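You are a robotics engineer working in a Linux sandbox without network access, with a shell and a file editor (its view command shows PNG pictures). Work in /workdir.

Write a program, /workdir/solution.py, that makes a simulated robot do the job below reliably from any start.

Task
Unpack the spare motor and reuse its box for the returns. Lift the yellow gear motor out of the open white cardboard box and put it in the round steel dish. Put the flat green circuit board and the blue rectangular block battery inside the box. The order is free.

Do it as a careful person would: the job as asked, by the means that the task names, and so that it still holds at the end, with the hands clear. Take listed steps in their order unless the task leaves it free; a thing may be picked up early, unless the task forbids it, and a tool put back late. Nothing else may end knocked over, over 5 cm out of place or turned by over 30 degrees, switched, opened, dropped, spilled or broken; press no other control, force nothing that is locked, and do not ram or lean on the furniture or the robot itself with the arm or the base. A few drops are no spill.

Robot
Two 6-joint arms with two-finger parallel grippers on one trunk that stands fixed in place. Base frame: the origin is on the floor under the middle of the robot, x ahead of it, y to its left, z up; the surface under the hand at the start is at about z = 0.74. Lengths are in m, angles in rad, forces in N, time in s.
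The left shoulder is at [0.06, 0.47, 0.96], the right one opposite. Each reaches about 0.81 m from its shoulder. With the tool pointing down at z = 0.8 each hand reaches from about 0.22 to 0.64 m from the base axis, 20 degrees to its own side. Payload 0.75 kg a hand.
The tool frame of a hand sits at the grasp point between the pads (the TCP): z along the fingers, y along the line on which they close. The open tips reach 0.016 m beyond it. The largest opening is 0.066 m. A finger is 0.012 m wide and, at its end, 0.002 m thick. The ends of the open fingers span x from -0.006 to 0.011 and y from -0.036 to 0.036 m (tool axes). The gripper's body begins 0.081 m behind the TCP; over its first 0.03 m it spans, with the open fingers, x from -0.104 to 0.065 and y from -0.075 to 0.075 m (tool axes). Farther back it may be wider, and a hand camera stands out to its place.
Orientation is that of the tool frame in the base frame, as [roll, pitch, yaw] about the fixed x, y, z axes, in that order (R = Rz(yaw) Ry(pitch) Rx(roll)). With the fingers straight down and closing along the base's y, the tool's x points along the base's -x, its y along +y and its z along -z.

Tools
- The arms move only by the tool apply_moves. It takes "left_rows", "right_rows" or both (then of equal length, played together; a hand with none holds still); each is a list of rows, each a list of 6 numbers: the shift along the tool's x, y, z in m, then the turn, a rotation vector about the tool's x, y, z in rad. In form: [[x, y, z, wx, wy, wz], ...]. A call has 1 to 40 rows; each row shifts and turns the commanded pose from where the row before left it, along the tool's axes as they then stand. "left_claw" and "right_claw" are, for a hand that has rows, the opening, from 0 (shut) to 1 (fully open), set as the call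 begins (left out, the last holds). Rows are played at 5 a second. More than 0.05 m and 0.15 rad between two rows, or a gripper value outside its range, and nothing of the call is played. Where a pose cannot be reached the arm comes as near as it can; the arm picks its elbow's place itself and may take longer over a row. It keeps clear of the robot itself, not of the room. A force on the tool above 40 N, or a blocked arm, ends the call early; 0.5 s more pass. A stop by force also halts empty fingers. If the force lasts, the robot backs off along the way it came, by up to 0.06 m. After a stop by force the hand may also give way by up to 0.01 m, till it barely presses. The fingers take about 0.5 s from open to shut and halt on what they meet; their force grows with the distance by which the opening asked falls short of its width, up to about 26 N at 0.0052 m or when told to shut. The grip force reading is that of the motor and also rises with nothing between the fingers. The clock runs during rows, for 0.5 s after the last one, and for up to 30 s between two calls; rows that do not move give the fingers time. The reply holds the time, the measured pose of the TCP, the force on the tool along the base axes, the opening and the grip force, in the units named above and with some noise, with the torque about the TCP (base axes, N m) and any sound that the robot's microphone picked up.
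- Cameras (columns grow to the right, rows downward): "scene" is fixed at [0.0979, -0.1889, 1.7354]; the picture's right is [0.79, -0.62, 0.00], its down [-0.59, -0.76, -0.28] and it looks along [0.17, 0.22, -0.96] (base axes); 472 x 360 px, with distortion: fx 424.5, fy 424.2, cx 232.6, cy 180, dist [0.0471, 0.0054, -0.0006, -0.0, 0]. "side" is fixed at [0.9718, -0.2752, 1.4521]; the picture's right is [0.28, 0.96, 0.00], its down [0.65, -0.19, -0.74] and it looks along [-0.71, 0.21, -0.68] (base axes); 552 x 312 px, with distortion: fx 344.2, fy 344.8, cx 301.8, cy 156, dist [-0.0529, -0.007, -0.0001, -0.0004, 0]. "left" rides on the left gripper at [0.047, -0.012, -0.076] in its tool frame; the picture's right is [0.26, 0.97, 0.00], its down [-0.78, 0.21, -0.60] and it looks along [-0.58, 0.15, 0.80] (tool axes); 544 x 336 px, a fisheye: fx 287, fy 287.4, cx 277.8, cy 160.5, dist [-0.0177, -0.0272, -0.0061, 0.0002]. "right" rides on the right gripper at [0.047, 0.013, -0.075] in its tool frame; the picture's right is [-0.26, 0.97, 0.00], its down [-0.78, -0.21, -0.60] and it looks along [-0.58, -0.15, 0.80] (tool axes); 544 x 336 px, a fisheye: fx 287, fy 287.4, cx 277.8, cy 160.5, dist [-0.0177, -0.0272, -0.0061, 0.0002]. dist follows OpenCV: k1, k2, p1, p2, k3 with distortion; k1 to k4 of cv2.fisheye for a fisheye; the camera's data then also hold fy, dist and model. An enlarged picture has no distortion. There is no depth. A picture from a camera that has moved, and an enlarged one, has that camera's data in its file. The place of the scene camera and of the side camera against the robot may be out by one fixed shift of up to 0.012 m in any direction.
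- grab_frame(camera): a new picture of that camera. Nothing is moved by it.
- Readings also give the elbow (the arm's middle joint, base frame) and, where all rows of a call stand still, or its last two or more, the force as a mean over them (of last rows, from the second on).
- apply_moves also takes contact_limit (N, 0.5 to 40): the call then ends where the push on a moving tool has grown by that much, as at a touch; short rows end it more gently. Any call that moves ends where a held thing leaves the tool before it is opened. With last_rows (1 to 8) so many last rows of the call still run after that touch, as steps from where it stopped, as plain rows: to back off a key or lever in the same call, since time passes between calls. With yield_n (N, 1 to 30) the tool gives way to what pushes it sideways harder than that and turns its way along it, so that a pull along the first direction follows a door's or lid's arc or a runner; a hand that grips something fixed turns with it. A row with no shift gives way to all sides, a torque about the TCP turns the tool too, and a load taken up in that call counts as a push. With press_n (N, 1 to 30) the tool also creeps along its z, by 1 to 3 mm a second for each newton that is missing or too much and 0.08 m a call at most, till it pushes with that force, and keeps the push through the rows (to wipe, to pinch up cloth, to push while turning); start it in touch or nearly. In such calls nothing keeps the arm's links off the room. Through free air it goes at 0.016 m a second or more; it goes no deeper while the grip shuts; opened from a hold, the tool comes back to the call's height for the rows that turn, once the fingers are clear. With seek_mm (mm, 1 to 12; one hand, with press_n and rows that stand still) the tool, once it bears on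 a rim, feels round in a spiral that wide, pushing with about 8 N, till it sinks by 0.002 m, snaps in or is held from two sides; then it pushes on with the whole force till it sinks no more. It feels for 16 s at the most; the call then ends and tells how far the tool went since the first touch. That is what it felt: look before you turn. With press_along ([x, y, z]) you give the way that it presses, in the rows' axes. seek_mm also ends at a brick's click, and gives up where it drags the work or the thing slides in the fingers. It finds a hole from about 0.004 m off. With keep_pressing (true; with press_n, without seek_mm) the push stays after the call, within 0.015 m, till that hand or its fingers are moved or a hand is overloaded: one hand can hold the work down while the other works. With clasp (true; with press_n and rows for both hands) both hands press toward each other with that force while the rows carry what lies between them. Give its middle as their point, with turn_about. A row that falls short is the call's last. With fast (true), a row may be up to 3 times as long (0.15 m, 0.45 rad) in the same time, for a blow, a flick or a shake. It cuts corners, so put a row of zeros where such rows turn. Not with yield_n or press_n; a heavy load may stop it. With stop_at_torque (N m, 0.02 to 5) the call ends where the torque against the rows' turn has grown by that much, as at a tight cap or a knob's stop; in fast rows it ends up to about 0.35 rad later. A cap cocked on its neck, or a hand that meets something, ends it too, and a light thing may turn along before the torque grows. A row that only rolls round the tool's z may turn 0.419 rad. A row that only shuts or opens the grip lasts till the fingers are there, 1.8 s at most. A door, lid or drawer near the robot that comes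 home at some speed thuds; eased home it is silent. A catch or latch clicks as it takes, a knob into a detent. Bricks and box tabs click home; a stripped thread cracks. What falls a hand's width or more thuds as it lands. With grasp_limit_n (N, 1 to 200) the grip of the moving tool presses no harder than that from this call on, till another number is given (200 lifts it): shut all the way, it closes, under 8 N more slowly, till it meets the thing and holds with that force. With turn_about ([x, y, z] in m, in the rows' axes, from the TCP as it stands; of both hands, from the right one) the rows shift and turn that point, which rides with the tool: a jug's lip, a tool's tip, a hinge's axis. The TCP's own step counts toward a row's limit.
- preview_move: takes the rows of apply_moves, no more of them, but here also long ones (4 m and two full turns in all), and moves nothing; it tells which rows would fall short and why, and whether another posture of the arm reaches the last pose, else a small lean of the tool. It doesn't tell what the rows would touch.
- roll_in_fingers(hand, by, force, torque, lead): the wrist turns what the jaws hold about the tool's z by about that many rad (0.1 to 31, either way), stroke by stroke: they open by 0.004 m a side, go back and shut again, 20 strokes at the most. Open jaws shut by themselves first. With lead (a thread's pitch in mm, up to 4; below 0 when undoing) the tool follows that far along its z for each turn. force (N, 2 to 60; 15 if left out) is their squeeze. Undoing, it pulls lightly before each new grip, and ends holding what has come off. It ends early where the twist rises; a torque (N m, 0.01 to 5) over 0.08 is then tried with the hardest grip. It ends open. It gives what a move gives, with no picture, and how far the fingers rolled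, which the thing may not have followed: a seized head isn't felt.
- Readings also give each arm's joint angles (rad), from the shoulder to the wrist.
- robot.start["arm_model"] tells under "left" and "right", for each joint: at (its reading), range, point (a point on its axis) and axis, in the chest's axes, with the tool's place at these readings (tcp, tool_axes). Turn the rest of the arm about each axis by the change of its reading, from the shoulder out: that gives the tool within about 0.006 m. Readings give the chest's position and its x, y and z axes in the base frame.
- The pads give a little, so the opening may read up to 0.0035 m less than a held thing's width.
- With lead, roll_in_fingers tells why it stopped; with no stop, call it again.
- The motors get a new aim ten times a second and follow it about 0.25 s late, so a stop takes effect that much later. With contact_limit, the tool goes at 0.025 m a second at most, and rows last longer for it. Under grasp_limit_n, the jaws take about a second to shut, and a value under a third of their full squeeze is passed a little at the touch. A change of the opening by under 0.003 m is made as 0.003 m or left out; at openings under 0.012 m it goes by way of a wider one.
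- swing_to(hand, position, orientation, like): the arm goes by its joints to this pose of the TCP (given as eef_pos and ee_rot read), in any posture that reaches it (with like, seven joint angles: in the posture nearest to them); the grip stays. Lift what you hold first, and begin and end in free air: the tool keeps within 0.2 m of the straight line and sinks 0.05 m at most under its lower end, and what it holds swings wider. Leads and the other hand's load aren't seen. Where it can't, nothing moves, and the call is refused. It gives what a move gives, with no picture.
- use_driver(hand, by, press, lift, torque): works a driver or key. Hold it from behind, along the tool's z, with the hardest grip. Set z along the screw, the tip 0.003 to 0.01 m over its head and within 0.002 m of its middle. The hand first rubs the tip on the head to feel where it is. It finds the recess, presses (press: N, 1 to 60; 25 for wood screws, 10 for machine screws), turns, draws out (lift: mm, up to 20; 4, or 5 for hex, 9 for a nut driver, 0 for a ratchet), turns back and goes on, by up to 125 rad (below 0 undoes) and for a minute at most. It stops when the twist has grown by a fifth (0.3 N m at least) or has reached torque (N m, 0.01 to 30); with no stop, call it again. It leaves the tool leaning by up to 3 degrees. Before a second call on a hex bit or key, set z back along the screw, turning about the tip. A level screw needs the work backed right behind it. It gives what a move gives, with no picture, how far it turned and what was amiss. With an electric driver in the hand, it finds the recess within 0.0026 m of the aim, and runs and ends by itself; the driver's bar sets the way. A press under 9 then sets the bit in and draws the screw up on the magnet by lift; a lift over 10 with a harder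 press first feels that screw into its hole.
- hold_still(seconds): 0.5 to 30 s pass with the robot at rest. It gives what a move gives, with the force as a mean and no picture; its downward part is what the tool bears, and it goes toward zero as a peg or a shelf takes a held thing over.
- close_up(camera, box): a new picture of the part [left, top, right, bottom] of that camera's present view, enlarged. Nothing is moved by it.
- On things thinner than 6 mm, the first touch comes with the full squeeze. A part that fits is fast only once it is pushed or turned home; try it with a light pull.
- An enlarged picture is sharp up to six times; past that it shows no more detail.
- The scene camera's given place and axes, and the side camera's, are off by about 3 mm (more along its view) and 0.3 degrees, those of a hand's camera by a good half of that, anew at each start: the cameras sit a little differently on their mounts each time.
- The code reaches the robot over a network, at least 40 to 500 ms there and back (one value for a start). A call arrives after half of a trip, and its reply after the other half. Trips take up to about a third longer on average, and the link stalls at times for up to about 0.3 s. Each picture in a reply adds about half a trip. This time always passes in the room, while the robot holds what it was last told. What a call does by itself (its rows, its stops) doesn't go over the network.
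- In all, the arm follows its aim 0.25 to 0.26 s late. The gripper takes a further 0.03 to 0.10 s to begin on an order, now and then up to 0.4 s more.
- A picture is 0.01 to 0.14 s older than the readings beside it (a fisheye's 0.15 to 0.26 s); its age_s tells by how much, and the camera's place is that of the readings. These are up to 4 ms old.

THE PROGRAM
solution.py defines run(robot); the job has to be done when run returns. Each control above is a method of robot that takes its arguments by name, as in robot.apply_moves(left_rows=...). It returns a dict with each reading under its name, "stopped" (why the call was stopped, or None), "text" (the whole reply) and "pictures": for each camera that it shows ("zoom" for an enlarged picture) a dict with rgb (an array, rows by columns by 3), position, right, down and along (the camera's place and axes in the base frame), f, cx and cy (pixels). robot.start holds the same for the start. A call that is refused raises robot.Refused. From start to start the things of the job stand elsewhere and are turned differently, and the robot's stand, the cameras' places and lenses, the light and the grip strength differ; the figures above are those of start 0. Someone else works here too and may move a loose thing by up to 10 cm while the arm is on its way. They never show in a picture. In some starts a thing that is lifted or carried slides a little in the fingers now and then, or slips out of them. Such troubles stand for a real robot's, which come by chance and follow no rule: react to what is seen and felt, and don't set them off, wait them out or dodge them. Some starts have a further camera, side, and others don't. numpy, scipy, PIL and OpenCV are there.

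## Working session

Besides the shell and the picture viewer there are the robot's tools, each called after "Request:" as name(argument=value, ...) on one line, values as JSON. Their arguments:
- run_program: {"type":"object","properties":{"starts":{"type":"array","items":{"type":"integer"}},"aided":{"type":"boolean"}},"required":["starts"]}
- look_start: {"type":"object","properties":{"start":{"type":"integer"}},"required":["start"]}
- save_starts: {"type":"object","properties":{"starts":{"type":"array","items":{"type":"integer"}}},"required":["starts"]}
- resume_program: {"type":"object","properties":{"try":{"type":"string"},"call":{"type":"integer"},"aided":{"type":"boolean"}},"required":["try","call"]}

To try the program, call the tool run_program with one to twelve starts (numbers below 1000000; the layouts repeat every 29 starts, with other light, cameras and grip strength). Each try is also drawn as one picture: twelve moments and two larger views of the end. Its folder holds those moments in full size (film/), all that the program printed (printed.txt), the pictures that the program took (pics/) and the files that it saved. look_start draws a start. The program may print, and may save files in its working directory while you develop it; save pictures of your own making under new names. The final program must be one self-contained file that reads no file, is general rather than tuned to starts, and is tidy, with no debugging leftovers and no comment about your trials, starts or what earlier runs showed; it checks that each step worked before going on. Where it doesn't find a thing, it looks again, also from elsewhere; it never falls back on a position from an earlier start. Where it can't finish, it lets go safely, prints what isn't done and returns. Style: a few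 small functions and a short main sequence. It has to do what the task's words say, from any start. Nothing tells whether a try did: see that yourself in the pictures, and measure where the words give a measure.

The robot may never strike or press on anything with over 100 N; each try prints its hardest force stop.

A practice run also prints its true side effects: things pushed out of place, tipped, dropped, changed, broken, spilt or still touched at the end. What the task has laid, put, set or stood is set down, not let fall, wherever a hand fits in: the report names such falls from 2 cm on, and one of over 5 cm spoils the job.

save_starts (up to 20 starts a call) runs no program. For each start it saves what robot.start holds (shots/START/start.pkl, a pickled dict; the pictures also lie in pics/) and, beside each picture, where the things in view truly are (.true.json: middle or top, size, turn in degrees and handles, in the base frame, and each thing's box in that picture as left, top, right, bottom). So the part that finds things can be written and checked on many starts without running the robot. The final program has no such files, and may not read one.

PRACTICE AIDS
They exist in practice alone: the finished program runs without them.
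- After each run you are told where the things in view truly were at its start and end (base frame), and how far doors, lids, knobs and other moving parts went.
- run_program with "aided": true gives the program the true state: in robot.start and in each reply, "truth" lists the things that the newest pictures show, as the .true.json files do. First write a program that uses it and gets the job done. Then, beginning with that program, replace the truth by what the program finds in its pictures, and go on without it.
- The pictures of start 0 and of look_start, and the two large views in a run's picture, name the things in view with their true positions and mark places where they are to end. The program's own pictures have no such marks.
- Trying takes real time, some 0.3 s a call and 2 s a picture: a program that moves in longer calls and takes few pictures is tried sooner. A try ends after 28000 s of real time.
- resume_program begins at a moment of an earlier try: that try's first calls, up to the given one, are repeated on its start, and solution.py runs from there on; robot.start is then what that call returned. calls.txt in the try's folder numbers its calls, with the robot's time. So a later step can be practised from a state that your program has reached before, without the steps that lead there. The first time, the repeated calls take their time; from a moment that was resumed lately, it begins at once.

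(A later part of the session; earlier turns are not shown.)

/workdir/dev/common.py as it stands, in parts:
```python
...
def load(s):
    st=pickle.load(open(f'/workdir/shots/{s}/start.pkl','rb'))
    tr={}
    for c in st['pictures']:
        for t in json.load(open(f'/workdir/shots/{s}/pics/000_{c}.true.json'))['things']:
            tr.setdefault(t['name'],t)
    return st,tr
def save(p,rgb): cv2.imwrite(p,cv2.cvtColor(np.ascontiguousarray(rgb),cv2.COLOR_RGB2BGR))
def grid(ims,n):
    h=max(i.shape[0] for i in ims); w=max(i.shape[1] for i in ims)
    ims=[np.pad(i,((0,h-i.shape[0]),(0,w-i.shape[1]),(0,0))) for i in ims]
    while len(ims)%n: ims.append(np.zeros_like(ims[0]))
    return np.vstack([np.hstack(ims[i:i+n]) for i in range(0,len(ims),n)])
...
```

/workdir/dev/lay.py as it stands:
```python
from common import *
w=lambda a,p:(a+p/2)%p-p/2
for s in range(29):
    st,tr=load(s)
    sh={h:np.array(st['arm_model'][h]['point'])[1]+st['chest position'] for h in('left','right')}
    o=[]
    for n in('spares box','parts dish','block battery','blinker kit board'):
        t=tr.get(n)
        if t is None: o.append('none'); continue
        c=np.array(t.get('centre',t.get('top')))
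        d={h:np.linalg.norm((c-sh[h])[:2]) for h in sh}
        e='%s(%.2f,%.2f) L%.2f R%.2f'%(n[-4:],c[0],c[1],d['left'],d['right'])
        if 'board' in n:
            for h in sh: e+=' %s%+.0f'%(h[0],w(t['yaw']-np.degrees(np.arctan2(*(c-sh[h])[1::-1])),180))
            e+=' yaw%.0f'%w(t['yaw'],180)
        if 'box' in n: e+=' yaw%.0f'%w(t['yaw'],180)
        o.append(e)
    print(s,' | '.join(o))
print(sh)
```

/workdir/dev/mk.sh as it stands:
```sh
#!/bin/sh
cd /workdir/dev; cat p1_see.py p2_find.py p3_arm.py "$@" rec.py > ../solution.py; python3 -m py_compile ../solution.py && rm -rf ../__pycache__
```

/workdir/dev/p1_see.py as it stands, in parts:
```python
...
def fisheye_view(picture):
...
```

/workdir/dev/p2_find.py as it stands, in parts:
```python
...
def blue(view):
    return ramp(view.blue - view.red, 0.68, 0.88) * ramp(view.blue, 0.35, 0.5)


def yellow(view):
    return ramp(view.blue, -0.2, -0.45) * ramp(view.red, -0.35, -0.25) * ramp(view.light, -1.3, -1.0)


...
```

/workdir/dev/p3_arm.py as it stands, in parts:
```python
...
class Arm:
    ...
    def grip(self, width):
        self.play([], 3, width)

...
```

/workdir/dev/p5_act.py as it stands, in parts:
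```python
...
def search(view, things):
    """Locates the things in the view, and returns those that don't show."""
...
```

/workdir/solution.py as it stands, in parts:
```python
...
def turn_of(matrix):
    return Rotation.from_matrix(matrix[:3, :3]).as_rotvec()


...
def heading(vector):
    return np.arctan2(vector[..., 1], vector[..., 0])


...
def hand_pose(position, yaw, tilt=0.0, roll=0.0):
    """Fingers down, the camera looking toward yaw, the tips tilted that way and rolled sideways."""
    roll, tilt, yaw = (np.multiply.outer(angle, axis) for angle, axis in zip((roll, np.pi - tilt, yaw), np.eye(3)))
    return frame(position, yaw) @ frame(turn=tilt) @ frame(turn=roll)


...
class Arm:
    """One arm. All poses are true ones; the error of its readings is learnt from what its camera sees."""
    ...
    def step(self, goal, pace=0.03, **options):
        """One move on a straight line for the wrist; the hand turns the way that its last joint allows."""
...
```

```bash
cd /workdir/dev; cat pics.py replay.py; python3 pics.py ../runs/013_start12 29 44 80 93; grep -n "" ../runs/013_start12/dbg.txt | cut -c1-190 | awk -F: '$1>290' | grep -v "locate\|err " | head -120
```

```text
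import sys,pickle,glob,cv2,numpy as np
from common import save,grid
L=pickle.load(open(glob.glob(f'../runs/{sys.argv[1]}')[0]+'/log.pkl','rb'))
ids=[int(a) for a in sys.argv[2:]]
ims=[]
for i in ids:
    p=list(L[i][2]['pictures'].values())[0]['rgb'].copy(); cv2.putText(p,str(i),(5,22),0,.7,(255,255,0),2); ims.append(p)
save('h.png',grid(ims,2 if len(ims)<5 else 3))
"""replays a run's own solution.py on its log; dumps what was passed to follow_rim, motor_middle, shows_inside, locate"""
import sys,pickle,os,numpy as np
d='/workdir/runs/'+sys.argv[1]; src=open(d+'/solution.py').read(); L=pickle.load(open(d+'/log.pkl','rb'))
os.makedirs('/tmp/rp/'+sys.argv[1],exist_ok=True); os.chdir('/tmp/rp/'+sys.argv[1])
G={'__name__':'sol'}; exec(src,G)
class Fake:
    start=L[0][2]; Refused=RuntimeError; i=0
    def __getattr__(s,n):
        def f(**k):
            Fake.i+=1; assert L[Fake.i][0]==n,(Fake.i,n); return L[Fake.i][2]
        return f
OUT=[]
def pack(v):
    return (v.rgb,v.seen>.5,v.lens,v.pose.copy())
def hook(name,skip_scene=False):
    old=G[name]
    def new(view,*a):
        if not(skip_scene and view.rgb.shape[1]!=680):
            OUT.append((name,Fake.i,pack(view),[getattr(x,'name',x) for x in a],{t.name:(None if t.pose is None else t.pose.copy(),t.size) for t in G['THINGS']},L[Fake.i][2].get('truth')))
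        return old(view,*a)
    G[name]=new
for n in('follow_rim','motor_middle','shows_inside'): hook(n)
import cProfile,pstats
pr=cProfile.Profile(); pr.enable()
try: G['_run'](G['_Rec'](Fake()))
except Exception as e: print('ended',repr(e))
pr.disable()
pickle.dump(OUT,open('/tmp/rp/%s.pkl'%sys.argv[1],'wb'))
if len(sys.argv)>2: pstats.Stats(pr).sort_stats('cumtime').print_stats(22)
291:      246 right to [ 0.22  -0.217  0.878] miss [0.6 1.4 0.2 0.1 0.1 0.1] [-1.4, -1.3, -10.7] 0.0378 0.316
292:      247 right to [ 0.25 -0.47  1.08] miss [-3.5 -0.2 -0.8  1.6 -0.5 -0.1] [-6.4, 1.2, -9.5] 0.0658 0.368
300:ways battery [((0.2), 'right', 0), ((0.4), 'right', 0), ((17.8), 'left', 0), ((45.7), 'left', 0)]
301:      258 right to [ 0.226 -0.231  0.903] miss [ 2.1 -5.5  1.6 -0.6 -0.1 -0.6] [-5.5, -9.9, 0.8] 0.0658 0.32
302:   look 259 right True [-0.5 -0.6 -0.1 -0.   0.  -0. ]
305:  grasp 0.2 [-0.0022  0.      0.0301]
306:      260 right to [ 0.227 -0.23   0.83 ] miss [ 4.   5.6  4.8  0.8 -0.7  0.1] [2.7, 2.7, 6.8] 0.0658 0.297
307:   look 261 right True [ 0.5  0.8  0.1  0.  -0.   0. ]
310:  grasp 0.2 [ 0.0022 -0.      0.0301]
311:      263 right to [ 0.218 -0.22   0.829] miss [ 1.7  0.6  0.1 -0.  -0.1  0.1] [2.7, 2.0, 6.2] 0.0378 0.3
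312:  call 264 None ["right hand out of reach, approached as far as the arm can: row 1 (row 1: the arm would meet the robot's body; short by 0.004 m and 0.0 rad)"]
313:      264 right to [ 0.218 -0.221  0.816] miss [ 0.4  0.6  3.8  0.3 -0.1 -0. ] [2.3, 2.7, 6.2] 0.0378 0.298
314:  call 265 None ["right hand out of reach, approached as far as the arm can: row 1 (row 1: the arm would meet the robot's body; short by 0.018 m and 0.0 rad)"]
315:      265 right to [ 0.219 -0.221  0.802] miss [ 0.   0.5 17.1  0.3 -0.1 -0. ] [1.9, 1.5, 7.6] 0.0378 0.295
316:  call 266 None ["right hand out of reach, approached as far as the arm can: row 1 (row 1: the arm would meet the robot's body; short by 0.017 m and 0.0 rad)"]
317:      266 right to [ 0.219 -0.221  0.802] miss [-0.3  0.1 17.1  0.3 -0.1 -0. ] [1.4, 2.8, 6.1] 0.0378 0.295
318:TROUBLE 266 something is in the hand's way
319:      268 right to [ 0.218 -0.221  0.844] miss [-1.9 -3.8 -2.6 -0.2  0.  -0.2] [-0.6, -3.1, -9.7] 0.0378 0.303
320:      269 right to [ 0.218 -0.22   0.878] miss [ 0.1 -0.1  0.8 -0.1 -0.1  0.2] [-0.7, -2.8, -10.4] 0.0378 0.314
321:      270 right to [ 0.25 -0.47  1.08] miss [-2.8  0.4  0.1  1.6 -0.5  0.2] [-7.1, 1.4, -10.7] 0.0658 0.368
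329:ways battery [((0.2), 'right', 0), ((0.4), 'right', 0), ((17.8), 'left', 0), ((45.6), 'left', 0)]
330:      281 right to [ 0.226 -0.231  0.903] miss [ 1.9 -4.6  1.1 -0.9 -0.1 -0.8] [-5.8, -10.7, -0.4] 0.0658 0.32
331:   look 282 right True [-0.3 -0.7  0.  -0.   0.  -0. ]
334:  grasp 0.2 [-0.0022  0.      0.0301]
335:      283 right to [ 0.227 -0.23   0.83 ] miss [ 4.1  7.   3.6  1.1 -0.6  0.3] [2.3, 2.8, 6.8] 0.0658 0.297
336:   look 284 right True [ 0.7  0.8  0.   0.  -0.  -0. ]
339:  grasp 0.2 [ 0.0022 -0.      0.0301]
340:      286 right to [ 0.218 -0.22   0.828] miss [ 2.1  1.   0.6  0.4 -0.2  0.2] [1.8, 2.7, 5.1] 0.0378 0.3
341:  call 287 None ["right hand out of reach, approached as far as the arm can: row 1 (row 1: the arm would meet the robot's body; short by 0.004 m and 0.0 rad)"]
342:      287 right to [ 0.219 -0.22   0.815] miss [-0.7 -0.4  3.9 -0.5  0.3  0.1] [2.9, 3.4, 6.2] 0.0378 0.298
343:  call 288 None ["right hand out of reach, approached as far as the arm can: row 1 (row 1: the arm would meet the robot's body; short by 0.018 m and 0.017 rad)"]
344:      288 right to [ 0.219 -0.221  0.801] miss [-1.1 -0.4 17.2 -0.5  0.3  0.1] [2.3, 1.8, 6.3] 0.0378 0.296
345:  call 289 None ["right hand out of reach, approached as far as the arm can: row 1 (row 1: the arm would meet the robot's body; short by 0.017 m and 0.017 rad)"]
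346:      289 right to [ 0.219 -0.221  0.801] miss [-1.3 -0.6 17.  -0.5  0.3  0.1] [2.6, 2.5, 6.6] 0.0378 0.296
347:TROUBLE 289 something is in the hand's way
348:      291 right to [ 0.218 -0.221  0.843] miss [-3.1 -4.  -2.8 -0.3  0.2 -0.2] [-1.6, -3.4, -9.5] 0.0378 0.305
349:      292 right to [ 0.217 -0.22   0.878] miss [ 0.6 -0.6 -0.1 -0.1  0.  -0.1] [-0.2, -2.0, -9.8] 0.0378 0.316
350:      293 right to [ 0.25 -0.47  1.08] miss [-1.4  0.4  0.8  1.7 -0.6  0.6] [-7.8, 1.8, -9.9] 0.0658 0.368
358:ways battery [((0.2), 'right', 0), ((0.4), 'right', 0), ((17.8), 'left', 0), ((45.6), 'left', 0)]
359:      304 right to [ 0.226 -0.231  0.903] miss [ 3.  -5.9  0.1 -0.9 -0.2 -0.9] [-6.2, -10.6, -1.0] 0.0658 0.32
360:   look 305 right True [-0.5 -0.5  0.2 -0.  -0.   0. ]
363:  grasp 0.2 [-0.0022  0.      0.0301]
364:      306 right to [ 0.227 -0.23   0.83 ] miss [ 3.8  6.8  3.7  0.9 -0.4  0.3] [1.1, 0.6, 5.6] 0.0658 0.297
365:   look 307 right True [ 0.4  0.3 -0.3  0.   0.   0. ]
368:  grasp 0.2 [ 0.0022 -0.      0.0301]
369:      309 right to [ 0.217 -0.22   0.828] miss [ 1.1  1.2  1.   0.4 -0.2  0.2] [2.4, 2.4, 5.9] 0.0378 0.3
370:  call 310 None ["right hand out of reach, approached as far as the arm can: row 1 (row 1: the arm would meet the robot's body; short by 0.004 m and 0.0 rad)"]
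371:      310 right to [ 0.218 -0.22   0.815] miss [0.  0.8 4.4 0.1 0.2 0.1] [3.1, 3.4, 6.3] 0.0378 0.298
372:  call 311 None ["right hand out of reach, approached as far as the arm can: row 1 (row 1: the arm would meet the robot's body; short by 0.018 m and 0.0 rad)"]
373:      311 right to [ 0.218 -0.22   0.801] miss [-0.5  0.6 17.4  0.1  0.2  0.1] [-0.1, 1.8, 4.6] 0.0378 0.296
374:  call 312 None ["right hand out of reach, approached as far as the arm can: row 1 (row 1: the arm would meet the robot's body; short by 0.017 m and 0.0 rad)"]
375:      312 right to [ 0.218 -0.22   0.801] miss [-0.6  0.3 17.3 -0.   0.1  0.1] [0.6, 0.9, 4.8] 0.0378 0.296
376:TROUBLE 312 something is in the hand's way
377:      314 right to [ 0.217 -0.22   0.844] miss [-2.7 -3.6 -3.3 -0.4  0.2  0.2] [-1.4, -3.0, -10.2] 0.0378 0.304
378:      315 right to [ 0.217 -0.219  0.878] miss [ 0.1  0.1  0.4 -0.2  0.1 -0.4] [-0.7, -2.1, -9.7] 0.0378 0.315
379:      316 right to [ 0.25 -0.47  1.08] miss [-1.3 -0.9  0.5  1.7 -1.   0.5] [-7.7, 0.5, -10.3] 0.0658 0.368
387:ways battery [((0.2), 'right', 0), ((0.4), 'right', 0), ((17.8), 'left', 0), ((45.6), 'left', 0)]
388:      327 right to [ 0.226 -0.231  0.903] miss [ 1.6 -5.4  0.7 -0.6  0.2 -1. ] [-6.4, -9.1, 0.5] 0.0658 0.32
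389:   look 328 right True [-0.5 -0.4  0.4 -0.1 -0.   0. ]
392:  grasp 0.2 [-0.0022 -0.      0.0301]
393:      329 right to [ 0.227 -0.229  0.83 ] miss [ 3.6  7.   3.8  0.7 -0.6  0.3] [2.3, 2.5, 6.3] 0.0658 0.298
394:   look 330 right True [ 0.6  0.8 -0.2  0.1  0.  -0. ]
397:  grasp 0.2 [ 0.0022 -0.      0.0301]
398:      332 right to [ 0.218 -0.22   0.828] miss [ 1.2  0.4 -0.1  0.2 -0.3  0. ] [2.1, 3.2, 7.2] 0.0378 0.3
399:      333 right to [ 0.219 -0.22   0.815] miss [ 0.   0.2  3.6 -0.1  0.1 -0.1] [2.2, 2.7, 6.4] 0.0378 0.298
400:  call 334 None ["right hand out of reach, approached as far as the arm can: row 1 (row 1: the arm would meet the robot's body; short by 0.017 m and 0.0 rad)"]
401:      334 right to [ 0.219 -0.221  0.801] miss [-0.3  0.2 16.9 -0.2  0.2 -0.1] [0.8, 2.9, 6.3] 0.0378 0.296
402:  call 335 None ["right hand out of reach, approached as far as the arm can: row 1 (row 1: the arm would meet the robot's body; short by 0.017 m and 0.0 rad)"]
403:      335 right to [ 0.219 -0.221  0.801] miss [-0.5  0.  16.8 -0.2  0.2 -0.1] [1.4, 3.1, 6.3] 0.0378 0.296
404:TROUBLE 335 something is in the hand's way
405:      337 right to [ 0.218 -0.221  0.843] miss [-3.1 -3.8 -3.8 -0.2  0.3  0.1] [-1.3, -2.1, -10.0] 0.0378 0.304
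406:      338 right to [ 0.218 -0.22   0.878] miss [-0.4 -0.4  0.1 -0.2  0.2  0.1] [-0.5, -2.1, -10.2] 0.0378 0.316
407:      339 right to [ 0.25 -0.47  1.08] miss [-2.3  0.4 -0.8  1.9 -0.8  0.4] [-8.3, 1.7, -10.0] 0.0658 0.368
415:ways battery [((0.2), 'right', 0), ((0.4), 'right', 0), ((17.9), 'left', 0), ((45.7), 'left', 0)]
416:      350 right to [ 0.226 -0.231  0.903] miss [ 2.7 -6.4  1.1 -1.   0.2 -0.8] [-7.0, -11.0, 0.2] 0.0658 0.32
417:   look 351 right True [-0.5 -0.8 -0.  -0.   0.  -0. ]
420:  grasp 0.2 [-0.0022  0.      0.0301]
421:      352 right to [ 0.227 -0.23   0.83 ] miss [ 3.5  7.3  4.6  0.9 -0.6  0.1] [2.6, 3.4, 6.6] 0.0658 0.297
422:   look 353 right True [ 0.7  0.6 -0.2 -0.  -0.   0. ]
425:  grasp 0.2 [ 0.0022 -0.      0.0301]
426:      355 right to [ 0.218 -0.22   0.829] miss [ 1.6  0.6  0.3  0.2 -0.2  0.1] [2.2, 3.2, 6.8] 0.0378 0.3
427:  call 356 None ["right hand out of reach, approached as far as the arm can: row 1 (row 1: the arm would meet the robot's body; short by 0.003 m and 0.0 rad)"]
428:      356 right to [ 0.219 -0.22   0.815] miss [ 0.5  0.3  3.6  0.1 -0.1 -0.2] [3.2, 2.7, 6.6] 0.0378 0.298
429:  call 357 None ["right hand out of reach, approached as far as the arm can: row 1 (row 1: the arm would meet the robot's body; short by 0.018 m and 0.0 rad)"]
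430:      357 right to [ 0.219 -0.221  0.802] miss [ 0.2  0.3 17.1  0.1 -0.1 -0.2] [2.4, 3.1, 6.1] 0.0378 0.296
431:  call 358 None ["right hand out of reach, approached as far as the arm can: row 1 (row 1: the arm would meet the robot's body; short by 0.017 m and 0.0 rad)"]
432:      358 right to [ 0.219 -0.221  0.802] miss [ 0.   0.1 16.9  0.  -0.  -0.2] [1.9, 1.7, 6.6] 0.0378 0.296
433:TROUBLE 358 something is in the hand's way
434:      360 right to [ 0.219 -0.221  0.843] miss [-2.9 -4.2 -3.5 -0.2  0.2  0.3] [-2.7, -1.3, -10.3] 0.0378 0.304
435:      361 right to [ 0.218 -0.22   0.878] miss [ 0.2 -0.   0.5  0.   0.1 -0.2] [-1.6, -1.1, -9.2] 0.0378 0.315
436:      362 right to [ 0.25 -0.47  1.08] miss [-2.3  1.4  1.1  1.4 -0.6  0.6] [-5.9, 1.2, -9.7] 0.0658 0.368
444:ways battery [((0.2), 'right', 0), ((0.4), 'right', 0), ((17.8), 'left', 0), ((45.6), 'left', 0)]
445:      373 right to [ 0.226 -0.231  0.903] miss [ 3.9 -4.8  1.3 -0.6 -0.2 -0.7] [-6.8, -9.8, -2.4] 0.0658 0.32
446:   look 374 right True [-0.5 -0.2  0.4 -0.  -0.  -0. ]
449:  grasp 0.2 [-0.0022  0.      0.0301]
450:      375 right to [ 0.227 -0.23   0.83 ] miss [ 4.6  5.8  3.4  0.9 -0.5  0.1] [2.8, 2.3, 6.1] 0.0658 0.298
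451:   look 376 right True [ 0.3  0.  -0.3 -0.   0.   0. ]
454:  grasp 0.2 [0.0022 0.     0.0301]
455:      378 right to [ 0.218 -0.22   0.828] miss [ 0.2 -0.1  0.5  0.2 -0.   0.2] [0.7, 1.5, 5.1] 0.0378 0.3
456:  call 379 None ["right hand out of reach, approached as far as the arm can: row 1 (row 1: the arm would meet the robot's body; short by 0.004 m and 0.0 rad)"]
457:      379 right to [ 0.218 -0.221  0.815] miss [-0.2  0.6  4.4  0.3  0.  -0.1] [3.3, 2.4, 6.1] 0.0378 0.297
458:  call 380 None ["right hand out of reach, approached as far as the arm can: row 1 (row 1: the arm would meet the robot's body; short by 0.018 m and 0.0 rad)"]
459:      380 right to [ 0.219 -0.221  0.801] miss [-0.6  0.6 17.6  0.1  0.1 -0.1] [2.9, 1.8, 6.3] 0.0378 0.295
460:  call 381 None ["right hand out of reach, approached as far as the arm can: row 1 (row 1: the arm would meet the robot's body; short by 0.017 m and 0.0 rad)"]
461:      381 right to [ 0.219 -0.221  0.801] miss [-0.7  0.3 17.5  0.1  0.1 -0.1] [1.1, 2.4, 6.6] 0.0378 0.295
462:TROUBLE 381 something is in the hand's way
463:      383 right to [ 0.218 -0.221  0.844] miss [-2.  -2.8 -3.7  0.1 -0.2  0.1] [-0.6, -3.1, -9.7] 0.0378 0.303
464:      384 right to [ 0.218 -0.22   0.878] miss [ 0.1  0.   0.8 -0.3  0.1 -0.1] [-1.3, -2.6, -9.2] 0.0378 0.314
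465:      385 right to [ 0.25 -0.47  1.08] miss [-1.5 -0.2  0.6  1.8 -0.9  0.6] [-6.0, 1.8, -9.9] 0.0658 0.368
473:ways battery [((0.2), 'right', 0), ((0.4), 'right', 0), ((17.9), 'left', 0), ((45.7), 'left', 0)]
474:      396 right to [ 0.226 -0.231  0.903] miss [ 2.  -5.5  0.7 -0.9  0.2 -1.2] [-6.4, -10.3, -0.1] 0.0658 0.32
475:   look 397 right True [-0.3 -0.   0.1  0.   0.  -0. ]
478:  grasp 0.2 [ 0.0022 -0.      0.0301]
479:      398 right to [ 0.227 -0.23   0.83 ] miss [ 4.2  6.2  3.8  0.7 -0.4  0.4] [2.6, 3.1, 6.7] 0.0658 0.297
480:   look 399 right True [ 0.1  0.2  0.   0.  -0.   0. ]
483:  grasp 0.2 [0.0022 0.     0.0301]
484:      401 right to [ 0.218 -0.221  0.828] miss [ 0.6  1.   1.1  0.2 -0.2  0.1] [3.5, 2.7, 7.4] 0.0378 0.3
485:  call 402 None ["right hand out of reach, approached as far as the arm can: row 1 (row 1: the arm would meet the robot's body; short by 0.003 m and 0.0 rad)"]
486:      402 right to [ 0.218 -0.221  0.815] miss [ 0.5  0.7  3.9  0.1 -0.3 -0. ] [2.4, 2.6, 6.6] 0.0378 0.297
487:  call 403 None ["right hand out of reach, approached as far as the arm can: row 1 (row 1: the arm would meet the robot's body; short by 0.018 m and 0.0 rad)"]
```

View /workdir/dev/h.png

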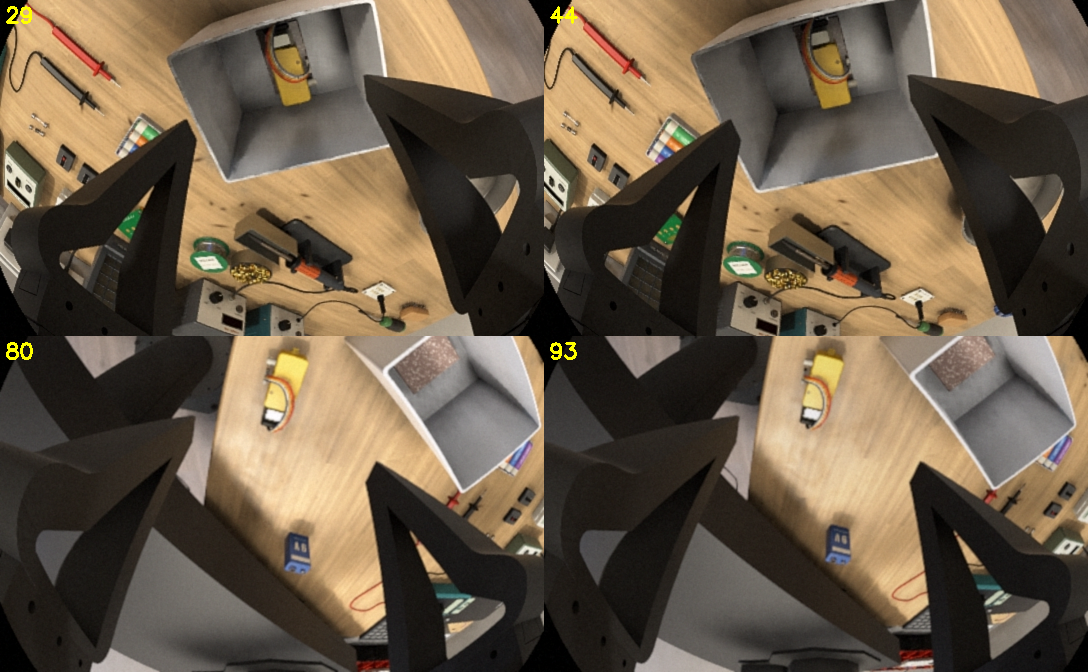

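```bash
cd /workdir/dev; cat common.py; ls ../shots | tr '\n' ' '; cat > v7.py <<'E'
from common import *
import pickle,sys
exec(open('p1_see.py').read()+open('p2_find.py').read())
L=pickle.load(open('../runs/013_start12/log.pkl','rb'))
ims=[]
for i in (93,44):
    v=fisheye_view(list(L[i][2]['pictures'].values())[0])
    g=lambda a:cv2.cvtColor((np.clip(a,0,1)*255).astype(np.uint8),cv2.COLOR_GRAY2RGB)
    crop=np.s_[20:260,200:520]
    ims+=[v.rgb[crop],g(-v.blue)[crop],g(yellow(v))[crop],g(v.wood)[crop]]
    print(i,np.percentile(v.blue[crop],[.2,.5,1,2]))
    ys,xs=np.where(v.blue[crop]<np.percentile(v.blue[crop],1)); print(v.rgb[crop][ys,xs].mean(0), np.median(v.rgb[v.wood>.9],axis=0))
save('h.png',grid(ims,4))
E
python3 v7.py
```

```text
import pickle, json, os, numpy as np, cv2
def load(s):
    st=pickle.load(open(f'/workdir/shots/{s}/start.pkl','rb'))
    tr={}
    for c in st['pictures']:
        for t in json.load(open(f'/workdir/shots/{s}/pics/000_{c}.true.json'))['things']:
            tr.setdefault(t['name'],t)
    return st,tr
def save(p,rgb): cv2.imwrite(p,cv2.cvtColor(np.ascontiguousarray(rgb),cv2.COLOR_RGB2BGR))
def grid(ims,n):
    h=max(i.shape[0] for i in ims); w=max(i.shape[1] for i in ims)
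    ims=[np.pad(i,((0,h-i.shape[0]),(0,w-i.shape[1]),(0,0))) for i in ims]
    while len(ims)%n: ims.append(np.zeros_like(ims[0]))
    return np.vstack([np.hstack(ims[i:i+n]) for i in range(0,len(ims),n)])
from scipy.spatial.transform import Rotation as Rot
np.set_printoptions(precision=4, suppress=True, linewidth=170)
def proj(p,P,pos=None,R=None):
    R=np.c_[p['right'],p['down'],p['along']] if R is None else R
    d=(np.atleast_2d(P)-(p['position'] if pos is None else pos))@R
    if p.get('model')=='fisheye':
        r=np.hypot(d[:,0],d[:,1])+1e-12; th=np.arctan2(r,d[:,2]); k=p['dist']
        td=th*(1+k[0]*th**2+k[1]*th**4+k[2]*th**6+k[3]*th**8); x=d[:,0]/r*td; y=d[:,1]/r*td
    else:
        x=d[:,0]/d[:,2]; y=d[:,1]/d[:,2]
        if 'dist' in p:
            k1,k2,p1,p2,k3=p['dist']; r2=x*x+y*y; g=1+k1*r2+k2*r2**2+k3*r2**3
            x,y=x*g+2*p1*x*y+p2*(r2+2*x*x), y*g+p1*(r2+2*y*y)+2*p2*x*y
    return np.c_[p['cx']+p['f']*x,p['cy']+p.get('fy',p['f'])*y]
def wire(img,p,t,sc=1,col=(255,0,255),**k):
    c=np.array(t['centre']); s=np.array(t['size'])/2; R=Rot.from_euler('z',t['yaw'],degrees=True)
    V=[np.array([a,b,d]) for a in(-1,1) for b in(-1,1) for d in(-1,1)]
    for a in V:
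        for b in V:
            if np.abs(a-b).sum()==2 and (a-b).sum()>0:
                uv=(proj(p,c+R.apply(np.linspace(a*s,b*s,10)),**k)+.5)*sc-.5
                if np.abs(uv).max()<1e4: cv2.polylines(img,[np.round(uv*16).astype(np.int32)],False,col,1,cv2.LINE_AA,4)
0 1 10 11 12 13 14 15 16 17 18 19 2 20 21 22 23 24 25 26 27 28 29 3 30 31 32 33 34 35 36 37 38 39 4 5 6 7 8 9 93 [-0.6394 -0.3754 -0.3331 -0.2089]
[188.3164 156.5065  72.6927] [196. 163. 122.]
44 [-0.6192 -0.5636 -0.4716 -0.3622]
[159.2409 124.0495  45.2552] [196. 157. 108.]
```

View /workdir/dev/h.png

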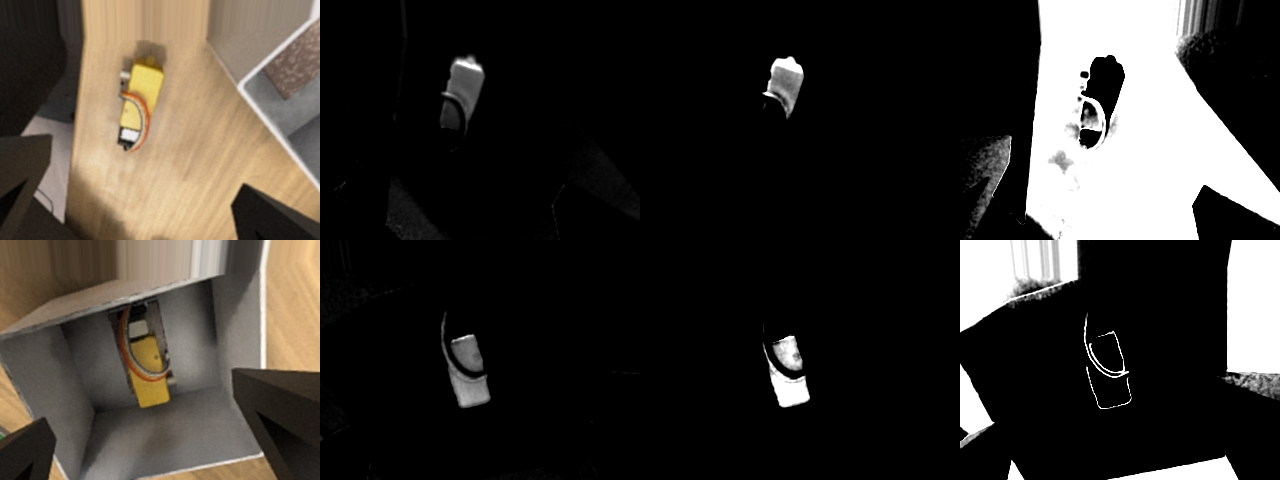

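```bash
cd /workdir/dev; cp ../solution.py /tmp/sol_013.py; cat > exp_d.py <<'E'

def run(robot):
    import re
    out = []
    for side, s in (("right", -1), ("left", 1)):
        arm = Arm(robot, side)
        other = Arm(robot, "left" if s < 0 else "right")
        other.step(hand_pose((0.25, -s * 0.47, 1.08), 0))
        arm = Arm(robot, side); arm.reading = other.reading
        arm.step(hand_pose((0.30, s * 0.2, 0.95), 0))
        for y in ((0.35, 0.22, 0.1, -0.02) if s < 0 else (0.22,)):
            for z in (0.76, 0.80, 0.86, 0.92):
                for dyaw in np.radians([-150, -120, -90, -60, -30, 0, 30, 60, 90, 120, 150]):
                    a = np.array([0.33, s * y, z]); outward = heading(np.array([0.2, s * y, z]) - arm.shoulder)
                    yaw = outward + dyaw
                    path = [arm.read_pose, hand_pose(a, yaw / 2), hand_pose(a, yaw), hand_pose((0.08, s * y, z), yaw)]
                    rows = [np.r_[st[:3, 3], turn_of(st)].tolist() for st in (np.linalg.inv(p) @ q for p, q in zip(path, path[1:]))]
                    t = robot.preview_move(**{side + "_rows": rows})["text"]
                    out.append((side, s * y, z, float(yaw), t))
    _pk.dump(out, open("prev.pkl", "wb"))
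    print(out[0][-1]); print(out[20][-1])
E
./mk.sh exp_d.py
```

```text
(no output)
```

Request:
run_program(starts=[12], aided=true)

```text
start 12: the program ran to its end; ended at 54 s after 224 calls; force stops 0; side effects: none; picture: runs/014_start12/film.png
truly, at the start (base frame, m): gear motor middle [0.416, -0.079, 0.766], turned 107.0 degrees; parts dish top [0.544, 0.141, 0.754], turned 98.0 degrees; blinker kit board middle [0.636, -0.281, 0.746], turned 118.0 degrees; spares box middle [0.414, -0.082, 0.788], turned 107.0 degrees; block battery middle [0.218, -0.228, 0.764], turned 128.0 degrees; red probe middle [0.398, -0.278, 0.745], turned -135.0 degrees; black probe middle [0.428, -0.308, 0.745], turned -135.0 degrees; black test lead plug middle [0.34, -0.453, 0.779], turned -135.0 degrees; green rechargeable cell middle [0.492, -0.209, 0.748], turned -135.0 degrees; orange rechargeable cell middle [0.502, -0.22, 0.748], turned -135.0 degrees; black test lead middle [0.37, -0.41, 0.746]; blue rechargeable cell middle [0.513, -0.23, 0.748], turned -135.0 degrees; foam pad middle [0.414, -0.082, 0.748], turned 107.0 degrees; red test lead middle [0.28, -0.413, 0.746]; red test lead plug middle [0.318, -0.474, 0.779], turned -135.0 degrees; cell tray middle [0.509, -0.226, 0.744], turned -135.0 degrees
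truly, at the end (base frame, m): gear motor middle [0.416, -0.079, 0.766], turned 107.0 degrees; parts dish top [0.544, 0.141, 0.754], turned 98.0 degrees; blinker kit board middle [0.636, -0.281, 0.746], turned 118.0 degrees; spares box middle [0.414, -0.082, 0.788], turned 107.0 degrees; block battery middle [0.218, -0.228, 0.764], turned 128.0 degrees; red test lead plug middle [0.318, -0.474, 0.779], turned -135.0 degrees; black test lead plug middle [0.34, -0.453, 0.779], turned -135.0 degrees; red test lead middle [0.28, -0.413, 0.746]; meter dial middle [0.364, -0.499, 0.778], turned to 0.0 degrees (shut 0.0, open 270.0); black test lead middle [0.37, -0.41, 0.746]; multimeter middle [0.371, -0.506, 0.758], turned -135.0 degrees; new carbon filter middle [0.271, -0.599, 0.745], turned -135.0 degrees; red probe middle [0.398, -0.278, 0.745], turned -135.0 degrees; push switch middle [0.15, -0.661, 0.775], turned -123.0 degrees; steel parts dish middle [0.544, 0.141, 0.761], turned 98.0 degrees; push switch middle [0.138, -0.661, 0.774], turned -54.0 degrees
truly, parts that move: meter dial turns from 0 (shut) to 270 (open) degrees: 0 at the start, 0 to 0 on the way, 0 at the end; front case latch turns from 0 (shut) to 178 (open) degrees: 178 at the start, 178 to 178 on the way, 178 at the end
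right hand would fall short: row 3 (row 3: the arm would meet the robot's body; short by 0.173 m and 0.0 rad; no clear posture reaches the last pose from here)
right hand would fall short: row 3 (row 3: the arm would meet the robot's body; short by 0.137 m and 0.0 rad; no clear posture reaches the last pose from here)
```

```bash
cd /workdir/dev; cat > v8.py <<'E'
import pickle,re,numpy as np,itertools
o=pickle.load(open('../runs/014_start12/prev.pkl','rb'))
for k,g in itertools.groupby(o,lambda r:r[:3]):
    line=''
    for r in g:
        m=re.search(r"row 3: ([^;]*); short by ([\d.]+) m and ([\d.]+)",r[4])
        odd='*' if ('row 1' in r[4] or 'row 2' in r[4]) else ''
        line+=' %4d:%s%s'%(np.degrees(r[3]), ('%3d%s'%(80+1e3*float(m[2]),'' if 'body' in m[1] else m[1][-4:]) if m else 'ok'),odd)
    print(k[0][0],k[1],k[2],line)
print(set(re.sub(r'[\d.]+','N',r[4]) for r in o))
E
python3 v8.py
```

```text
r -0.35 0.76  -109:253  -79:255  -49:245  -19:231   10:240   40:239   70:253  100:255  130:245  160:223  190:247
r -0.35 0.8  -109:238  -79:238  -49:233  -19:215   10:208   40:230   70:239  100:238  130:235  160:217  190:214
r -0.35 0.86  -109:146  -79:152  -49:175  -19:176   10:160   40:128   70:103  100:152  130:175  160:176  190:160
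r -0.35 0.92  -109:113der)  -79:ok  -49: 88  -19:102   10:105   40:ok   70:ok  100:ok  130: 98  160: 98  190: 89
r -0.22 0.76   -89:255  -59:251  -29:231    0:238   30:235   60:251   90:255  120:252  150:231  180:206  210:231
r -0.22 0.8   -89:236  -59:236  -29:223    0:199   30:225   60:237   90:236  120:237  150:225  180:200  210:224
r -0.22 0.86   -89:ok  -59:ok  -29:ok    0:ok   30:ok   60:ok   90:ok  120:ok  150:ok  180:ok  210:ok
r -0.22 0.92   -89:ok  -59:ok  -29:ok    0:ok   30:ok   60:ok   90:ok  120:ok  150:ok  180:ok  210:ok
r -0.1 0.76   -80:255  -50:245  -20:230    9:238   39:237   69:254   99:256  129:246  159:224  189:214  219:237
r -0.1 0.8   -80:238  -50:235  -20:216    9:207   39:230   69:238   99:238  129:235  159:218  189:206  219:230
r -0.1 0.86   -80:ok  -50:ok  -20:ok    9:ok   39:ok   69:ok   99:ok  129:ok  159:ok  189:ok  219:ok
r -0.1 0.92   -80:ok  -50:ok  -20:ok    9:ok   39:ok   69:ok   99:ok  129:ok  159:ok  189:ok  219:ok
r 0.02 0.76   -75:255  -45:242  -15:232   14:238   44:241   74:253  104:255  134:244  164:221  194:219  224:241
r 0.02 0.8   -75:238  -45:232  -15:213   14:211   44:231   74:238  104:238  134:233  164:214  194:211  224:231
r 0.02 0.86   -75:ok  -45:ok  -15:ok   14:ok   44:ok   74:ok  104:ok  134:ok  164:ok  194:ok  224:ok
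r 0.02 0.92   -75:ok  -45:ok  -15:ok   14:ok   44:ok   74:ok  104:ok  134:ok  164:ok  194:ok  224:ok
l 0.22 0.76  -210:226 -180:201 -150:226 -120:244  -90:245  -60:243  -30:227    0:230   29:226   59:244   89:247
l 0.22 0.8  -210:218 -180:193 -150:218 -120:231  -90:230  -60:231  -30:218    0:193   29:217   59:230   89:230
l 0.22 0.86  -210:ok -180:ok -150:ok -120:ok  -90:ok  -60:ok  -30:ok    0:ok   29:ok   59:ok   89:ok
l 0.22 0.92  -210:ok -180:ok -150:ok -120:ok  -90:ok  -60:ok  -30:ok    0:ok   29:ok   59:ok   89:ok
{"right hand would fall short: row N (row N: the arm would meet the robot's body; short by N m and N rad; no clear posture reaches the last pose from here)", "right hand would fall short: row N (row N: the arm would meet the robot's body; short by N m and N rad; no clear posture reaches the last pose from here; it does with the tool turned by [-N, -N, N] rad about the base axes)", 'right hand would fall short: row N (row N: joint N at its end (N is at the shoulder); short by N m and N rad; another posture of the arm reaches the last pose)', "left hand would fall short: row N (row N: the arm would meet the robot's body; short by N m and N rad; no clear posture reaches the last pose from here)", "right hand would fall short: row N (row N: the arm would meet the robot's body; short by N m and N rad; no clear posture reaches the last pose from here; it does with the tool turned by [-N, N, N] rad about the base axes)", 'every row is in reach'}
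```

```bash
cd /workdir/dev; python3 lay.py 2>/dev/null | cut -c1-200 | head -32; cat > exp_d.py <<'E'

def run(robot):
    out = []
    side, s = "right", -1
    arm = Arm(robot, side)
    rng = np.random.default_rng(1)
    for width in (0.066, 0.036):
        arm.grip(width)
        for n in range(260):
            z = rng.uniform(0.745, 0.84); y = -rng.uniform(0.12, 0.28)
            tilt, roll = rng.uniform(-0.7, 0.7), rng.uniform(-0.3, 0.3) * (n % 2)
            a = np.array([0.34, y, z]); yaw = heading(np.array([0.2, y, z]) - arm.shoulder) + rng.uniform(-2.5, 2.5)
            path = [arm.read_pose, hand_pose(a, yaw / 2), hand_pose(a, yaw, tilt, roll), hand_pose((0.12, y, z), yaw, tilt, roll)]
            rows = [np.r_[st[:3, 3], turn_of(st)].tolist() for st in (np.linalg.inv(p) @ q for p, q in zip(path, path[1:]))]
            t = robot.preview_move(**{side + "_rows": rows})["text"]
            out.append((width, y, z, float(yaw), tilt, roll, t))
    _pk.dump(out, open("prev.pkl", "wb"))
E
./mk.sh exp_d.py
```

```text
0  box(0.39,-0.12) L0.67 R0.48 yaw-7 | dish(0.28,0.11) L0.42 R0.62 | tery(0.30,-0.24) L0.75 R0.33 | oard(0.62,-0.07) L0.78 R0.69 l-76 r+25 yaw60
1  box(0.37,0.01) L0.55 R0.57 yaw19 | dish(0.34,0.34) L0.31 R0.86 | tery(0.39,-0.26) L0.80 R0.39 | oard(0.62,0.06) L0.70 R0.77 l+65 r-15 yaw28
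2  box(0.35,-0.09) L0.63 R0.48 yaw38 | dish(0.30,0.16) L0.39 R0.67 | tery(0.34,-0.27) L0.79 R0.34 | oard(0.51,0.03) L0.63 R0.67 l+62 r-31 yaw17
3  box(0.32,0.00) L0.54 R0.54 yaw-1 | dish(0.30,0.24) L0.33 R0.75 | tery(0.34,-0.25) L0.78 R0.36 | oard(0.61,-0.05) L0.76 R0.69 l-63 r+36 yaw73
4  box(0.27,-0.11) L0.62 R0.41 yaw-16 | dish(0.27,0.09) L0.44 R0.60 | tery(0.34,-0.25) L0.77 R0.36 | oard(0.52,-0.04) L0.68 R0.63 l-42 r+47 yaw-90
5  box(0.30,-0.03) L0.55 R0.51 yaw-89 | dish(0.28,0.26) L0.31 R0.76 | tery(0.37,-0.30) L0.83 R0.35 | oard(0.59,0.05) L0.67 R0.74 l-34 r+62 yaw-73
6  box(0.32,0.03) L0.51 R0.57 yaw44 | dish(0.31,0.30) L0.31 R0.81 | tery(0.36,-0.15) L0.69 R0.44 | oard(0.61,0.15) L0.64 R0.83 l+4 r-74 yaw-26
7  box(0.31,-0.09) L0.62 R0.45 yaw26 | dish(0.26,0.11) L0.41 R0.62 | tery(0.25,-0.24) L0.74 R0.29 | oard(0.60,-0.09) L0.78 R0.66 l+36 r-45 yaw-10
8  box(0.32,-0.07) L0.59 R0.48 yaw19 | dish(0.29,0.14) L0.40 R0.65 | tery(0.41,-0.33) L0.87 R0.38 | oard(0.62,-0.06) L0.77 R0.69 l+26 r-53 yaw-17
9  box(0.40,-0.04) L0.61 R0.54 yaw66 | dish(0.53,0.14) L0.58 R0.77 | tery(0.24,-0.12) L0.62 R0.39 | oard(0.63,-0.29) L0.95 R0.60 l+1 r-69 yaw-52
10  box(0.40,0.01) L0.58 R0.59 yaw17 | dish(0.36,0.18) L0.42 R0.71 | tery(0.42,-0.22) L0.78 R0.44 | oard(0.53,-0.03) L0.69 R0.64 l-81 r+9 yaw52
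11  box(0.37,-0.02) L0.58 R0.54 yaw33 | dish(0.28,0.24) L0.32 R0.75 | tery(0.37,-0.20) L0.73 R0.41 | oard(0.57,0.01) L0.68 R0.70 l-48 r+46 yaw-90
12  box(0.41,-0.08) L0.66 R0.53 yaw-73 | dish(0.54,0.14) L0.59 R0.78 | tery(0.22,-0.23) L0.72 R0.29 | oard(0.64,-0.28) L0.95 R0.61 l-9 r-80 yaw-62
13  box(0.32,-0.09) L0.62 R0.46 yaw-45 | dish(0.28,0.23) L0.33 R0.73 | tery(0.23,-0.19) L0.68 R0.33 | oard(0.46,-0.02) L0.63 R0.60 l+70 r-29 yaw19
14  box(0.41,0.06) L0.54 R0.64 yaw-90 | dish(0.31,0.31) L0.30 R0.82 | tery(0.30,-0.26) L0.77 R0.32 | oard(0.61,0.04) L0.70 R0.76 l-53 r+46 yaw89
15  box(0.29,0.04) L0.49 R0.56 yaw62 | dish(0.25,0.23) L0.30 R0.73 | tery(0.23,-0.26) L0.75 R0.27 | oard(0.58,0.01) L0.69 R0.71 l+22 r-63 yaw-20
16  box(0.38,-0.04) L0.60 R0.54 yaw-66 | dish(0.36,0.24) L0.38 R0.77 | tery(0.24,-0.25) L0.74 R0.29 | oard(0.61,0.06) L0.69 R0.77 l-53 r+46 yaw-90
17  box(0.38,-0.14) L0.69 R0.46 yaw74 | dish(0.30,0.14) L0.41 R0.65 | tery(0.28,-0.29) L0.80 R0.28 | oard(0.60,-0.06) L0.76 R0.68 l-34 r+65 yaw-78
18  box(0.29,-0.05) L0.57 R0.48 yaw-41 | dish(0.27,0.27) L0.29 R0.77 | tery(0.43,-0.27) L0.83 R0.42 | oard(0.57,0.01) L0.68 R0.70 l-48 r+46 yaw-90
19  box(0.28,-0.05) L0.56 R0.48 yaw-76 | dish(0.32,0.12) L0.44 R0.65 | tery(0.34,-0.19) L0.72 R0.40 | oard(0.55,-0.01) L0.69 R0.67 l-35 r+57 yaw-80
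20  box(0.34,-0.17) L0.70 R0.41 yaw-78 | dish(0.27,0.07) L0.45 R0.58 | tery(0.29,-0.28) L0.79 R0.30 | oard(0.57,-0.06) L0.74 R0.66 l+74 r-11 yaw28
21  box(0.26,-0.18) L0.68 R0.35 yaw5 | dish(0.29,0.14) L0.40 R0.66 | tery(0.27,-0.36) L0.86 R0.23 | oard(0.45,-0.01) L0.62 R0.60 l+49 r-52 yaw-2
22  box(0.29,0.19) L0.37 R0.70 yaw-29 | dish(0.28,0.46) L0.22 R0.95 | tery(0.33,-0.16) L0.69 R0.41 | oard(0.59,0.19) L0.59 R0.85 l-60 r+40 yaw-88
23  box(0.31,-0.07) L0.59 R0.48 yaw62 | dish(0.59,0.15) L0.62 R0.81 | tery(0.37,-0.21) L0.74 R0.41 | oard(0.63,-0.28) L0.94 R0.60 l-70 r+38 yaw57
24  box(0.28,-0.10) L0.61 R0.43 yaw10 | dish(0.35,0.12) L0.46 R0.66 | tery(0.32,-0.37) L0.88 R0.28 | oard(0.60,-0.17) L0.84 R0.62 l+45 r-34 yaw-5
25  box(0.29,0.13) L0.41 R0.64 yaw74 | dish(0.34,0.37) L0.30 R0.89 | tery(0.31,-0.20) L0.71 R0.37 | oard(0.64,0.15) L0.66 R0.85 l+19 r-57 yaw-10
26  box(0.34,-0.06) L0.59 R0.50 yaw70 | dish(0.28,0.13) L0.41 R0.64 | tery(0.23,-0.28) L0.77 R0.25 | oard(0.52,-0.04) L0.68 R0.63 l-42 r+47 yaw-90
27  box(0.31,-0.07) L0.60 R0.47 yaw45 | dish(0.29,0.13) L0.41 R0.64 | tery(0.31,-0.35) L0.86 R0.28 | oard(0.58,0.01) L0.69 R0.70 l+32 r-53 yaw-10
28  box(0.27,0.12) L0.41 R0.62 yaw37 | dish(0.35,0.38) L0.30 R0.89 | tery(0.40,-0.07) L0.64 R0.53 | oard(0.64,0.14) L0.66 R0.84 l-84 r+20 yaw67
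{'left': array([0.06  , 0.4701, 0.96  ]), 'right': array([ 0.06  , -0.4699,  0.96  ])}
```

Request:
run_program(starts=[12], aided=true)

```text
start 12: the program ran to its end; ended at 99 s after 522 calls; force stops 0; side effects: none; picture: runs/015_start12/film.png
truly, at the start (base frame, m): gear motor middle [0.416, -0.079, 0.766], turned 107.0 degrees; parts dish top [0.544, 0.141, 0.754], turned 98.0 degrees; blinker kit board middle [0.636, -0.281, 0.746], turned 118.0 degrees; spares box middle [0.414, -0.082, 0.788], turned 107.0 degrees; block battery middle [0.218, -0.228, 0.764], turned 128.0 degrees; red probe middle [0.398, -0.278, 0.745], turned -135.0 degrees; black probe middle [0.428, -0.308, 0.745], turned -135.0 degrees; black test lead plug middle [0.34, -0.453, 0.779], turned -135.0 degrees; green rechargeable cell middle [0.492, -0.209, 0.748], turned -135.0 degrees; orange rechargeable cell middle [0.502, -0.22, 0.748], turned -135.0 degrees; black test lead middle [0.37, -0.41, 0.746]; blue rechargeable cell middle [0.513, -0.23, 0.748], turned -135.0 degrees; foam pad middle [0.414, -0.082, 0.748], turned 107.0 degrees; red test lead middle [0.28, -0.413, 0.746]; red test lead plug middle [0.318, -0.474, 0.779], turned -135.0 degrees; cell tray middle [0.509, -0.226, 0.744], turned -135.0 degrees
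truly, at the end (base frame, m): gear motor middle [0.416, -0.079, 0.766], turned 107.0 degrees; parts dish top [0.544, 0.141, 0.754], turned 98.0 degrees; blinker kit board middle [0.636, -0.281, 0.746], turned 118.0 degrees; spares box middle [0.414, -0.082, 0.788], turned 107.0 degrees; block battery middle [0.218, -0.228, 0.764], turned 128.0 degrees; red probe middle [0.398, -0.278, 0.745], turned -135.0 degrees; black probe middle [0.428, -0.308, 0.745], turned -135.0 degrees; black test lead plug middle [0.34, -0.453, 0.779], turned -135.0 degrees; green rechargeable cell middle [0.492, -0.209, 0.748], turned -135.0 degrees; orange rechargeable cell middle [0.502, -0.22, 0.748], turned -135.0 degrees; black test lead middle [0.37, -0.41, 0.746]; blue rechargeable cell middle [0.513, -0.23, 0.748], turned -135.0 degrees; foam pad middle [0.414, -0.082, 0.748], turned 107.0 degrees; red test lead middle [0.28, -0.413, 0.746]; red test lead plug middle [0.318, -0.474, 0.779], turned -135.0 degrees; cell tray middle [0.509, -0.226, 0.744], turned -135.0 degrees
```

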